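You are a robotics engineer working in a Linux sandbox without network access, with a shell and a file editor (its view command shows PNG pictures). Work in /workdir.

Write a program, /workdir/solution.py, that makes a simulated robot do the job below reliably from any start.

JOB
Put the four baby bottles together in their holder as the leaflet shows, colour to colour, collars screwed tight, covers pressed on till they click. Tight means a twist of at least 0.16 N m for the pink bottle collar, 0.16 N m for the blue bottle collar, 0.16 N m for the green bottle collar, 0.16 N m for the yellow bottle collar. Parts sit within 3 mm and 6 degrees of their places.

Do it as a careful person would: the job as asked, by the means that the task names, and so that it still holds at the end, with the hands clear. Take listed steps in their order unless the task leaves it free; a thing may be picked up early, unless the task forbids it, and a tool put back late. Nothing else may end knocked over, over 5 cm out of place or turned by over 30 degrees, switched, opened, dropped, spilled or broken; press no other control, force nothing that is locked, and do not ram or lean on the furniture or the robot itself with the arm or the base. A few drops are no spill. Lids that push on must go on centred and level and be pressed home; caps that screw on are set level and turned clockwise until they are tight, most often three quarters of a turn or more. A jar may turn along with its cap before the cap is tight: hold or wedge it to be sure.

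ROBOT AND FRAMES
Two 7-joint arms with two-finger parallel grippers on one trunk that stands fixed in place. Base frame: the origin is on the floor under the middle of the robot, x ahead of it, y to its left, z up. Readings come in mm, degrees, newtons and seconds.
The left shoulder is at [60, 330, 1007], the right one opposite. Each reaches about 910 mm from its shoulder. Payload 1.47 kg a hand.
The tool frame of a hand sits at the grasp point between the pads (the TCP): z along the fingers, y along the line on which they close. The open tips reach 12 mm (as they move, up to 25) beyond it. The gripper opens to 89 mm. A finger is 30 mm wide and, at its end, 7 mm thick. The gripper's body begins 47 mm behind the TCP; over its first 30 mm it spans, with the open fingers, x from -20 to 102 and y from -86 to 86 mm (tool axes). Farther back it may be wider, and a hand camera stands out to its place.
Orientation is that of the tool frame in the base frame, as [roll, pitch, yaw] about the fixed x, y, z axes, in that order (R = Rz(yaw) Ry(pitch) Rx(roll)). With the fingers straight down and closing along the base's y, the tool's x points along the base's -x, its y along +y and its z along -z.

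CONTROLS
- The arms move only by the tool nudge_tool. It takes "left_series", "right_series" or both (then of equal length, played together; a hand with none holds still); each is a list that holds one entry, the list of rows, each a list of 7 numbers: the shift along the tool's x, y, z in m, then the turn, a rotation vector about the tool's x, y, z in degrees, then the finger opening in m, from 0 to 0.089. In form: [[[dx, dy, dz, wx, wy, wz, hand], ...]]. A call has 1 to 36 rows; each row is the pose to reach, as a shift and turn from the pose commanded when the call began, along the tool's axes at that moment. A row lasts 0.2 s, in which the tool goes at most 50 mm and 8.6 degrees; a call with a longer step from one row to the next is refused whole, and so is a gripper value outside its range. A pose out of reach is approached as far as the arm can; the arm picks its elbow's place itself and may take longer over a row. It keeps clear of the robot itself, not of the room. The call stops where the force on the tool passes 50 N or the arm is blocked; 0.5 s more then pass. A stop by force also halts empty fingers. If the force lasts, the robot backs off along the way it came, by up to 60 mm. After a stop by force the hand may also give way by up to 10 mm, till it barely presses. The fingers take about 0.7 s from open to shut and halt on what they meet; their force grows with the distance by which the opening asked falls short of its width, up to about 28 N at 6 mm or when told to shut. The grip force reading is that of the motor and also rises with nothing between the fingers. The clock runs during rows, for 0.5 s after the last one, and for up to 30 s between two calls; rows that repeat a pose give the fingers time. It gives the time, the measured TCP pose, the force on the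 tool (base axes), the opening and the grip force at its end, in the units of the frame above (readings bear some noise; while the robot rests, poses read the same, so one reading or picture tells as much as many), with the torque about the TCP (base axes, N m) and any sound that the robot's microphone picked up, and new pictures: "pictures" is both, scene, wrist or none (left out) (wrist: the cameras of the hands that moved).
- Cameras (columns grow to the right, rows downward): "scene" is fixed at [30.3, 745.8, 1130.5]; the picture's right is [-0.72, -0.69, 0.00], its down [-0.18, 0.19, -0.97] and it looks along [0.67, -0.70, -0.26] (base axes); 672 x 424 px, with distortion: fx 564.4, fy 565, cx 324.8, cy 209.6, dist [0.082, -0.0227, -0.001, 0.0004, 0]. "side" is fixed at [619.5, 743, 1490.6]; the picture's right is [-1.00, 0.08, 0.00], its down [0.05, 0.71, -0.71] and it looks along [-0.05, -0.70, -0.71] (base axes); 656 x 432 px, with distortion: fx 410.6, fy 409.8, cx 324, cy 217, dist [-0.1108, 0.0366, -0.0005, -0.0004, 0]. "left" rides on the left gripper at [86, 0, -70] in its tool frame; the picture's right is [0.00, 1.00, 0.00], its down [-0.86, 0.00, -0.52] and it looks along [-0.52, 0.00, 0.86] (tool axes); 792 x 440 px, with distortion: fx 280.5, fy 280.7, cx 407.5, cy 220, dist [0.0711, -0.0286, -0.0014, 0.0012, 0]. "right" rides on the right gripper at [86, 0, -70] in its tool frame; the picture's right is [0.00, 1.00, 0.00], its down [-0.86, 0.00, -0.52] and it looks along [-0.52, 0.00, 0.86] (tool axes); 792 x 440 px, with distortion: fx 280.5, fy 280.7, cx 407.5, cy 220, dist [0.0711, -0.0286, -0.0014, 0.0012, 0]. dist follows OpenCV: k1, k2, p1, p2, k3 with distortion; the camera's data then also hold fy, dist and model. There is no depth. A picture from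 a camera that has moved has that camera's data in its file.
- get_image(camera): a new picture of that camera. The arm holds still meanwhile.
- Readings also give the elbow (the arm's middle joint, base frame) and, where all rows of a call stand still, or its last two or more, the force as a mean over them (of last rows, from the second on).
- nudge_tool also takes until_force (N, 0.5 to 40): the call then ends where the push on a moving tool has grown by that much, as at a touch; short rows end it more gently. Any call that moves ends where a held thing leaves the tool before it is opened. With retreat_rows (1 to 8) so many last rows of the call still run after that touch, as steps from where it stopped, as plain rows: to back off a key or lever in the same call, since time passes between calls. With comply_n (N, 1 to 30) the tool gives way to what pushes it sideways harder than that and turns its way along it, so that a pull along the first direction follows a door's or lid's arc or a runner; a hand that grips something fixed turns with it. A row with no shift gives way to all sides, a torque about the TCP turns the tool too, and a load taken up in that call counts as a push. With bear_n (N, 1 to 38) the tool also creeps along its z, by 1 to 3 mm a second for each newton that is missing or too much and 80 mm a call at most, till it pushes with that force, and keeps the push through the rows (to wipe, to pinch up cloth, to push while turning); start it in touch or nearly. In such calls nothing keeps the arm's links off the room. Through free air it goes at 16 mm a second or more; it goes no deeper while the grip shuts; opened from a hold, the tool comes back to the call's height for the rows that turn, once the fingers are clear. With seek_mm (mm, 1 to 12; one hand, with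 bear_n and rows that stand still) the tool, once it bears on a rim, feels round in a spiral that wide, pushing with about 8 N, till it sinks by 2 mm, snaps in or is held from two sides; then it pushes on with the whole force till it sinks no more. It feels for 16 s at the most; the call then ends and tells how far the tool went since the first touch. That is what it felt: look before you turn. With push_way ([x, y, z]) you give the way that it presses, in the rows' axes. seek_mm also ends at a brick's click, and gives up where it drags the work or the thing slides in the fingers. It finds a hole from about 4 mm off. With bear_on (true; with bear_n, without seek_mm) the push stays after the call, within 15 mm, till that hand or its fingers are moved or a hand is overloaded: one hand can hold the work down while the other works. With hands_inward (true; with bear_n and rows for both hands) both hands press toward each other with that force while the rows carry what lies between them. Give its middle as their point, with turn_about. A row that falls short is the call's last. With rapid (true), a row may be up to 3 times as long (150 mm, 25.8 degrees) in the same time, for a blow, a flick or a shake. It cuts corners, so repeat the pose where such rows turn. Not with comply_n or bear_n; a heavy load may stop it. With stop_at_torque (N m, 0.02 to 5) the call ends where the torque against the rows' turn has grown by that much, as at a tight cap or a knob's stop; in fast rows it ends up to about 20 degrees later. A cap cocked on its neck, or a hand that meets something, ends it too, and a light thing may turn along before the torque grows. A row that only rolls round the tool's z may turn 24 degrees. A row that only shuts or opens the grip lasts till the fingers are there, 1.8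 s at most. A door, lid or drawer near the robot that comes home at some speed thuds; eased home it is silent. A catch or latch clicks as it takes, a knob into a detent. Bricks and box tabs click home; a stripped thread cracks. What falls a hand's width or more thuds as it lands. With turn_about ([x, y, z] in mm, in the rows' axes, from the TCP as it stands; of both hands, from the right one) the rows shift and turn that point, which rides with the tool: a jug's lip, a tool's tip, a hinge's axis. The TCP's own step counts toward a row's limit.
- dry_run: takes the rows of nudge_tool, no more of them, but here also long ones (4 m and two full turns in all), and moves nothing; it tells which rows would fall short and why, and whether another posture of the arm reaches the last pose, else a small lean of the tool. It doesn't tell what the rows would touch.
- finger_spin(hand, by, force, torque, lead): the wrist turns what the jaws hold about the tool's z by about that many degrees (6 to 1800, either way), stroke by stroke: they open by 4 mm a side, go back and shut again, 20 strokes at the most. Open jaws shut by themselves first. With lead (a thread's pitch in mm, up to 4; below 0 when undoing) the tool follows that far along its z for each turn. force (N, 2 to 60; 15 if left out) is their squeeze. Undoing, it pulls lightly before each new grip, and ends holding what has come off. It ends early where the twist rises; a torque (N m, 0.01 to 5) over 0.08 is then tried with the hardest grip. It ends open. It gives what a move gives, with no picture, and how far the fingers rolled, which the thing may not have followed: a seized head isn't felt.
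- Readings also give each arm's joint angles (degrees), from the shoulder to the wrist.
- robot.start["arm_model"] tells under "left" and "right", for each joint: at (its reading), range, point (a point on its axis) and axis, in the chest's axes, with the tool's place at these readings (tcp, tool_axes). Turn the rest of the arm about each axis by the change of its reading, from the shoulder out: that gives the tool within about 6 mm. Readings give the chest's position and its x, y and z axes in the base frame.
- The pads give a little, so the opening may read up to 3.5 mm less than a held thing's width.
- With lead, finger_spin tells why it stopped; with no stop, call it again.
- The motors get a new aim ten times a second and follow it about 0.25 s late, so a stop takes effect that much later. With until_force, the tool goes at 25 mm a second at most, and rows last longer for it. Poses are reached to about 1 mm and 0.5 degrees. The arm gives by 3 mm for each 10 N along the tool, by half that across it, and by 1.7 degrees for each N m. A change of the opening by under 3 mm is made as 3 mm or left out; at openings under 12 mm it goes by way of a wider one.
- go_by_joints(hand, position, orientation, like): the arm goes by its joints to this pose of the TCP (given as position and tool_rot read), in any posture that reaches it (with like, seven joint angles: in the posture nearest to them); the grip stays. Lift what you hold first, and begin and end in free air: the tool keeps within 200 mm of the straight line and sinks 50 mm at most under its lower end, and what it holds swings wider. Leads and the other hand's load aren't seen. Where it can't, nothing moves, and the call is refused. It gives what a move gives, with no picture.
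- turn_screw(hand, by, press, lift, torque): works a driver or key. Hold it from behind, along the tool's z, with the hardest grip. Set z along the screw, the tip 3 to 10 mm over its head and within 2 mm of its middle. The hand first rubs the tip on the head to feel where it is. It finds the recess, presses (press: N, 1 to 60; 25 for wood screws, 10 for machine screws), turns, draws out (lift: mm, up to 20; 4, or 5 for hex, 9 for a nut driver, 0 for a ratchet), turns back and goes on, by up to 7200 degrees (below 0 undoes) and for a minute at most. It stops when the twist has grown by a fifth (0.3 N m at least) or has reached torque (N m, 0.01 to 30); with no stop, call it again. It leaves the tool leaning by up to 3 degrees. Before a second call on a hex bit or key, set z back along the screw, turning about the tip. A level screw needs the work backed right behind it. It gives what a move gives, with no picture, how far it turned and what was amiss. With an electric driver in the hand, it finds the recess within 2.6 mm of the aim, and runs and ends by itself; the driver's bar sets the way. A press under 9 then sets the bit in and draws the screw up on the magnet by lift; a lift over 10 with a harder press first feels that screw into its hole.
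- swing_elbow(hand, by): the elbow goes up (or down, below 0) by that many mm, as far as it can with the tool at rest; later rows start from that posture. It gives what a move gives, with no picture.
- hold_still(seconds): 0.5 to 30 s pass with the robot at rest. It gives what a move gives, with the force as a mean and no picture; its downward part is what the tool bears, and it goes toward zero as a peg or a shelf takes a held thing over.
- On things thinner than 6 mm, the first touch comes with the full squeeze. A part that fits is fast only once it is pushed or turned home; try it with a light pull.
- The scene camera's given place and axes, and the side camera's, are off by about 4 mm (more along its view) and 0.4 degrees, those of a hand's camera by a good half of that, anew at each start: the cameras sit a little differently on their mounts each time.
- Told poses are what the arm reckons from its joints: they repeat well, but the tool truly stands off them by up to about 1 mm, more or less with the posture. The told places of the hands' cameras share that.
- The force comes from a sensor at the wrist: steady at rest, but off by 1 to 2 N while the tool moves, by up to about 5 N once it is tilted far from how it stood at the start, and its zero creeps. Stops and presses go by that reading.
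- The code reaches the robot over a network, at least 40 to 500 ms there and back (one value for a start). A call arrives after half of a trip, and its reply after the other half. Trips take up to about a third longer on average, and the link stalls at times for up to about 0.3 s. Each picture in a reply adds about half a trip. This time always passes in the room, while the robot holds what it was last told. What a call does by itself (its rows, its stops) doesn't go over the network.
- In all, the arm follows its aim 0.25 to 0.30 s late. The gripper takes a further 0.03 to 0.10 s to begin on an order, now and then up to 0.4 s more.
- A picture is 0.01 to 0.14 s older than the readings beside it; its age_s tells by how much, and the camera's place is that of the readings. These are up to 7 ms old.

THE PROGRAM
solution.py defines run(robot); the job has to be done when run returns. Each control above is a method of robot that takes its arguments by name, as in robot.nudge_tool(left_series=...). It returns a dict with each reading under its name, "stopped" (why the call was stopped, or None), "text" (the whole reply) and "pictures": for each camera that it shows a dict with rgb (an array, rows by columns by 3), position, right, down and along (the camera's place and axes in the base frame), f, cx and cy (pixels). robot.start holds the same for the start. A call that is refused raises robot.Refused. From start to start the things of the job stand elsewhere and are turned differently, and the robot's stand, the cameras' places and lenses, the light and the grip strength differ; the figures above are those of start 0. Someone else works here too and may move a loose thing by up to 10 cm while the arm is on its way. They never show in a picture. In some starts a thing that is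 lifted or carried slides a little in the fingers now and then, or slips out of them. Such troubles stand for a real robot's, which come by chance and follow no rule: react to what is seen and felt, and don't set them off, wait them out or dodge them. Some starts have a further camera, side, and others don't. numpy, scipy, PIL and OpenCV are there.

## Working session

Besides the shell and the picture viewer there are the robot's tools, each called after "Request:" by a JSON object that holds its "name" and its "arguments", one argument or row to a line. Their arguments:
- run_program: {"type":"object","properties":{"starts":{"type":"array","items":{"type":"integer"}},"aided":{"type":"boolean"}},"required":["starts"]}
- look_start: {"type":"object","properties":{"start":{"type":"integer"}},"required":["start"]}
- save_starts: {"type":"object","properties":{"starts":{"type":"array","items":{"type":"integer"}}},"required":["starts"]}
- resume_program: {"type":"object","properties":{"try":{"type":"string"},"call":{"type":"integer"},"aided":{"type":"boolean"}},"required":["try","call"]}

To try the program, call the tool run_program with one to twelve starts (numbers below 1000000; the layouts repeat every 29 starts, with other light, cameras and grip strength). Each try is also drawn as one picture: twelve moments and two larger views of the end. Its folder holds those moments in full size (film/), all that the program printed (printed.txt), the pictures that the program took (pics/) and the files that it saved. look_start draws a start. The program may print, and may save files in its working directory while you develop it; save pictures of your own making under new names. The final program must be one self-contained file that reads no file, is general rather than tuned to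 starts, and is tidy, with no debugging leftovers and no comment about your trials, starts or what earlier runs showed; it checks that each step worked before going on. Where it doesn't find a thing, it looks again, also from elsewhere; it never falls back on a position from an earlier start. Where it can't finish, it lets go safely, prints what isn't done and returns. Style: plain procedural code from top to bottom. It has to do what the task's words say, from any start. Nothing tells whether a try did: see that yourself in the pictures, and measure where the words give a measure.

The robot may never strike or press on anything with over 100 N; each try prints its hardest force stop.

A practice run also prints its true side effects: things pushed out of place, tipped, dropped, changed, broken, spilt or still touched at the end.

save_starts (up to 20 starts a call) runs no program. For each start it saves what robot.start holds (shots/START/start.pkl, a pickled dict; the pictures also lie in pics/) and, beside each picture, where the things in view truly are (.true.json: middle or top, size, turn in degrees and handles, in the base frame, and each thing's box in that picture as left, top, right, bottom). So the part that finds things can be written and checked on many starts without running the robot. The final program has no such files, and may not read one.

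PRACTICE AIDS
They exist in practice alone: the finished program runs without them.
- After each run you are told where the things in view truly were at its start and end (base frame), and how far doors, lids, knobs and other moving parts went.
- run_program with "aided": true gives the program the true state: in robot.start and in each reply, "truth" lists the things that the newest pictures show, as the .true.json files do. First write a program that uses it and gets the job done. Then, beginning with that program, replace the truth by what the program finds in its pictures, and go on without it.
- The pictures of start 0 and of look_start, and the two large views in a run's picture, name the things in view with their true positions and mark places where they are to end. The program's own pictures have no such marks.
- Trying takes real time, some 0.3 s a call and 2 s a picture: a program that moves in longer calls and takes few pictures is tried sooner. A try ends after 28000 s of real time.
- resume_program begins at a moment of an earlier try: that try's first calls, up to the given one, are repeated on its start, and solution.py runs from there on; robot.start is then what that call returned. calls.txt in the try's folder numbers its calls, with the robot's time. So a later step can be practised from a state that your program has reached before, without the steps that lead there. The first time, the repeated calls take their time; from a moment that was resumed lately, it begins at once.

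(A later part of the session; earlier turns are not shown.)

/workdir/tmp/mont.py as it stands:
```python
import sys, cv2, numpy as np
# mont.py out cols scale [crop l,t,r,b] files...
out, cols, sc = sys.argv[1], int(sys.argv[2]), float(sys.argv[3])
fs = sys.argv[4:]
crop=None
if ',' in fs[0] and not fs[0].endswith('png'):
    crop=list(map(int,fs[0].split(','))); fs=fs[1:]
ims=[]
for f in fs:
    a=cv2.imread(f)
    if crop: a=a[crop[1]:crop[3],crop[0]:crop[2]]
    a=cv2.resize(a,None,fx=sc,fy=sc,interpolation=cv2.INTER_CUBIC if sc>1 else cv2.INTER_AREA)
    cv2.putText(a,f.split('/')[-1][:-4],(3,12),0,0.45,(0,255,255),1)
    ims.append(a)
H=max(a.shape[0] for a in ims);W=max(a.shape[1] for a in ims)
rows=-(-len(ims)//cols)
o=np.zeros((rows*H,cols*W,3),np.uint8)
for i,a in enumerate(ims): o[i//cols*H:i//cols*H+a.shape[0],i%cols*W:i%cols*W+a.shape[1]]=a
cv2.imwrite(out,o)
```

View /workdir/tmp/ev037a.png

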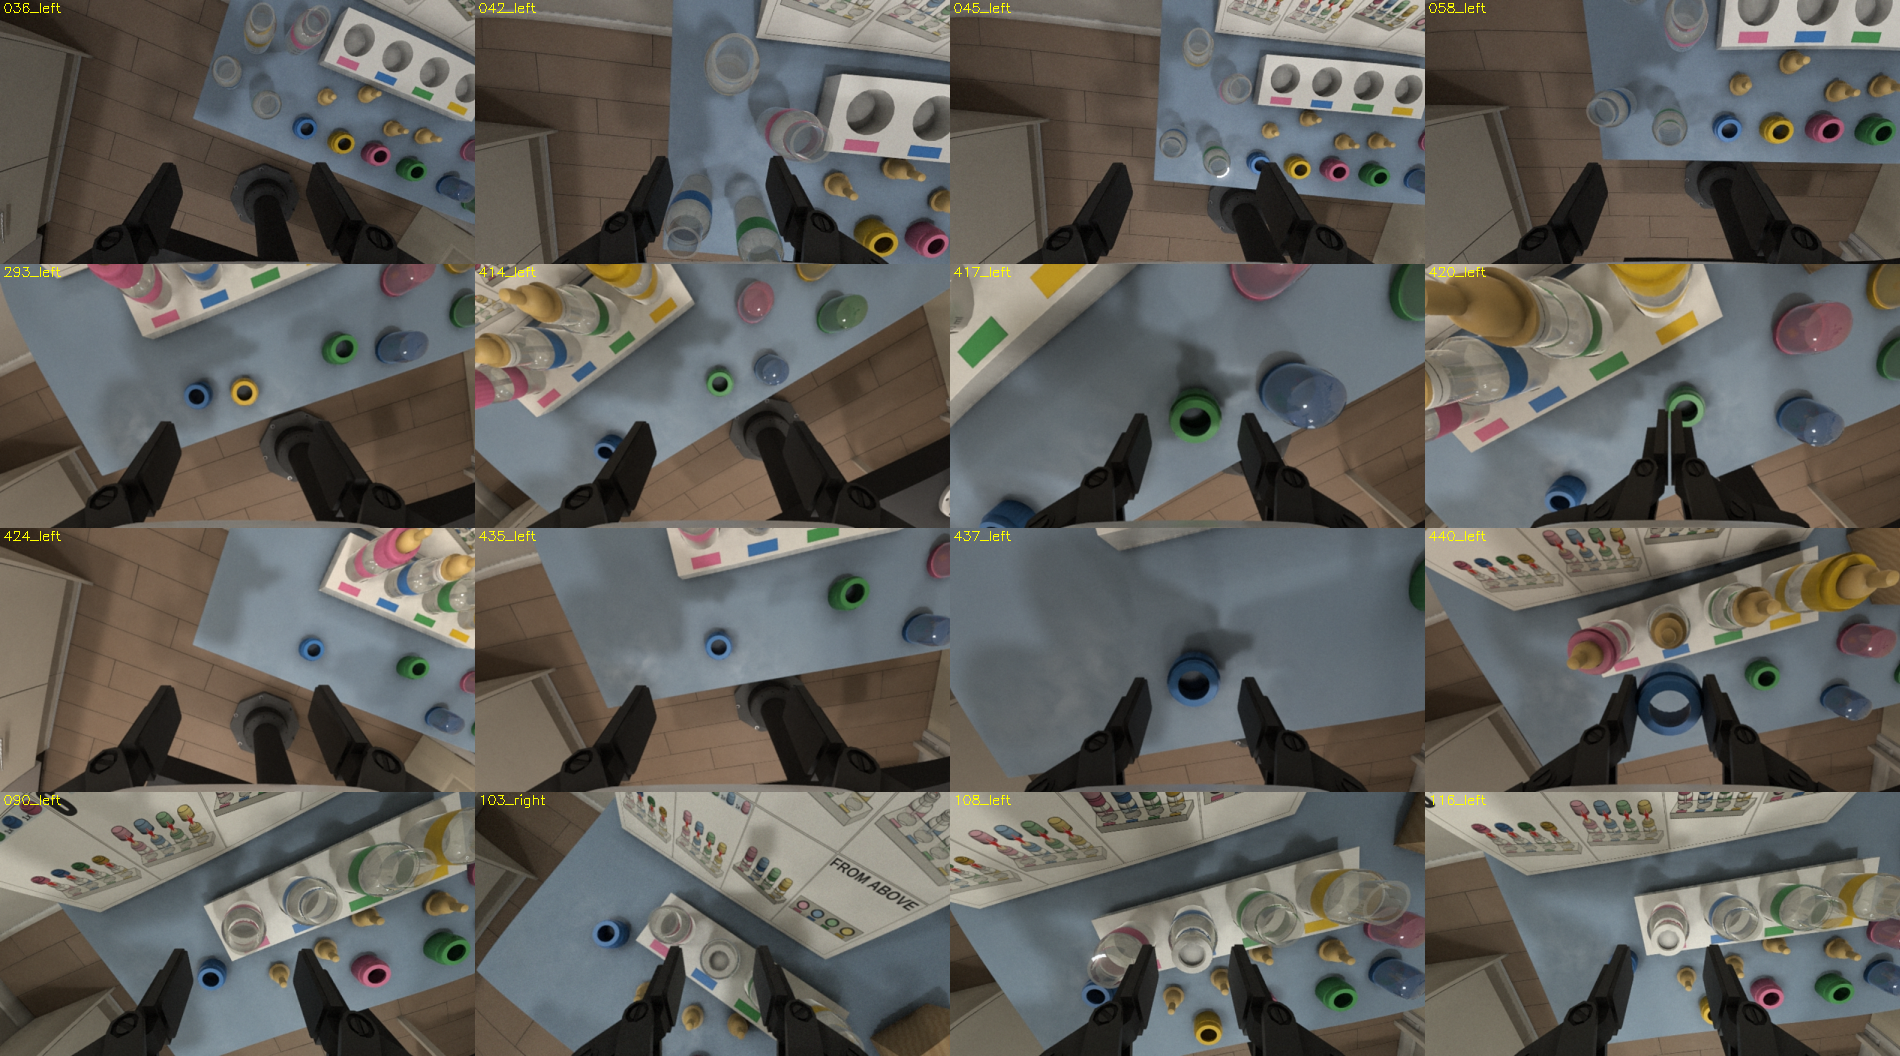

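```bash
cd /workdir && P=runs/037_start
python tmp/mont.py tmp/ev037b.png 4 0.6 ${P}84/pics/036_left.png ${P}84/pics/066_left.png ${P}84/pics/069_left.png ${P}84/pics/071_left.png ${P}84/pics/073_left.png ${P}84/pics/083_left.png ${P}84/pics/085_left.png ${P}84/pics/088_left.png ${P}81/pics/297_left.png ${P}81/pics/300_left.png ${P}81/pics/304_left.png ${P}81/pics/310_left.png; sed -n 58,66p ${P}84/calls.txt; sed -n 268,284p ${P}81/calls.txt
```

```text
58 182.4 s nudge_tool
59 185.5 s nudge_tool
60 218.9 s nudge_tool
61 222.1 s nudge_tool
62 223.1 s nudge_tool
63 224.9 s nudge_tool
64 228.3 s nudge_tool
65 230.1 s nudge_tool
66 233.3 s nudge_tool
268 669.7 s nudge_tool
269 673.8 s nudge_tool
270 675.0 s nudge_tool
271 677.9 s nudge_tool
272 679.6 s nudge_tool
273 682.0 s nudge_tool
274 683.6 s nudge_tool
275 685.1 s nudge_tool
276 686.7 s nudge_tool
277 688.2 s nudge_tool
278 690.4 s nudge_tool
279 691.5 s nudge_tool
280 695.0 s nudge_tool
281 696.1 s nudge_tool
282 698.9 s nudge_tool
283 700.6 s nudge_tool
284 702.9 s nudge_tool
```

View /workdir/tmp/ev037b.png

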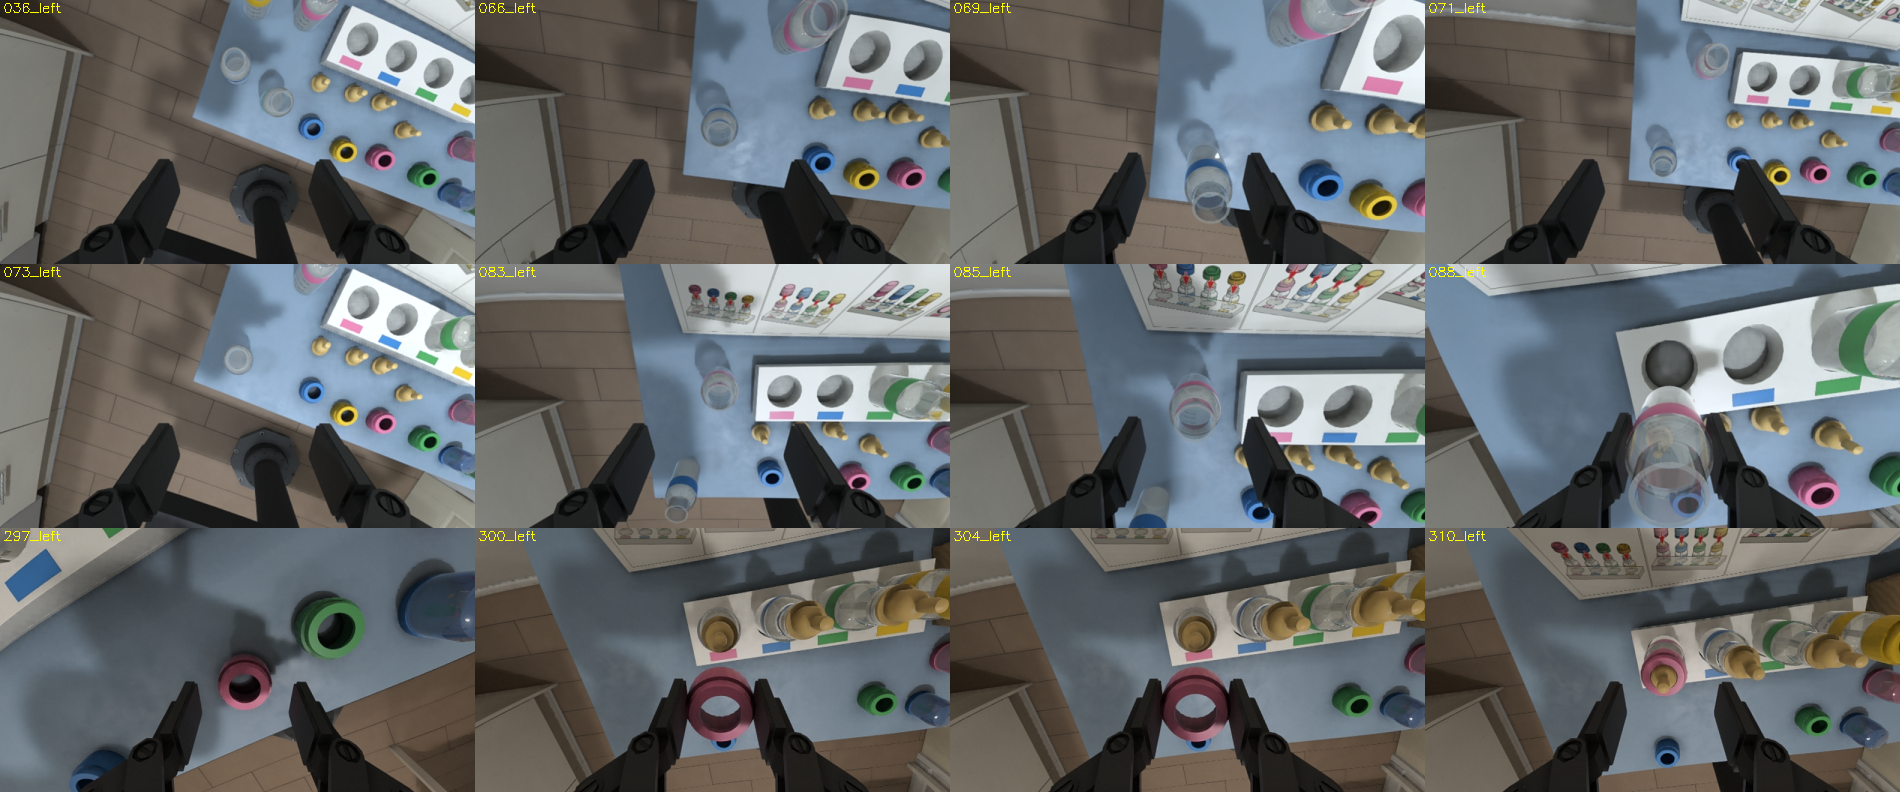

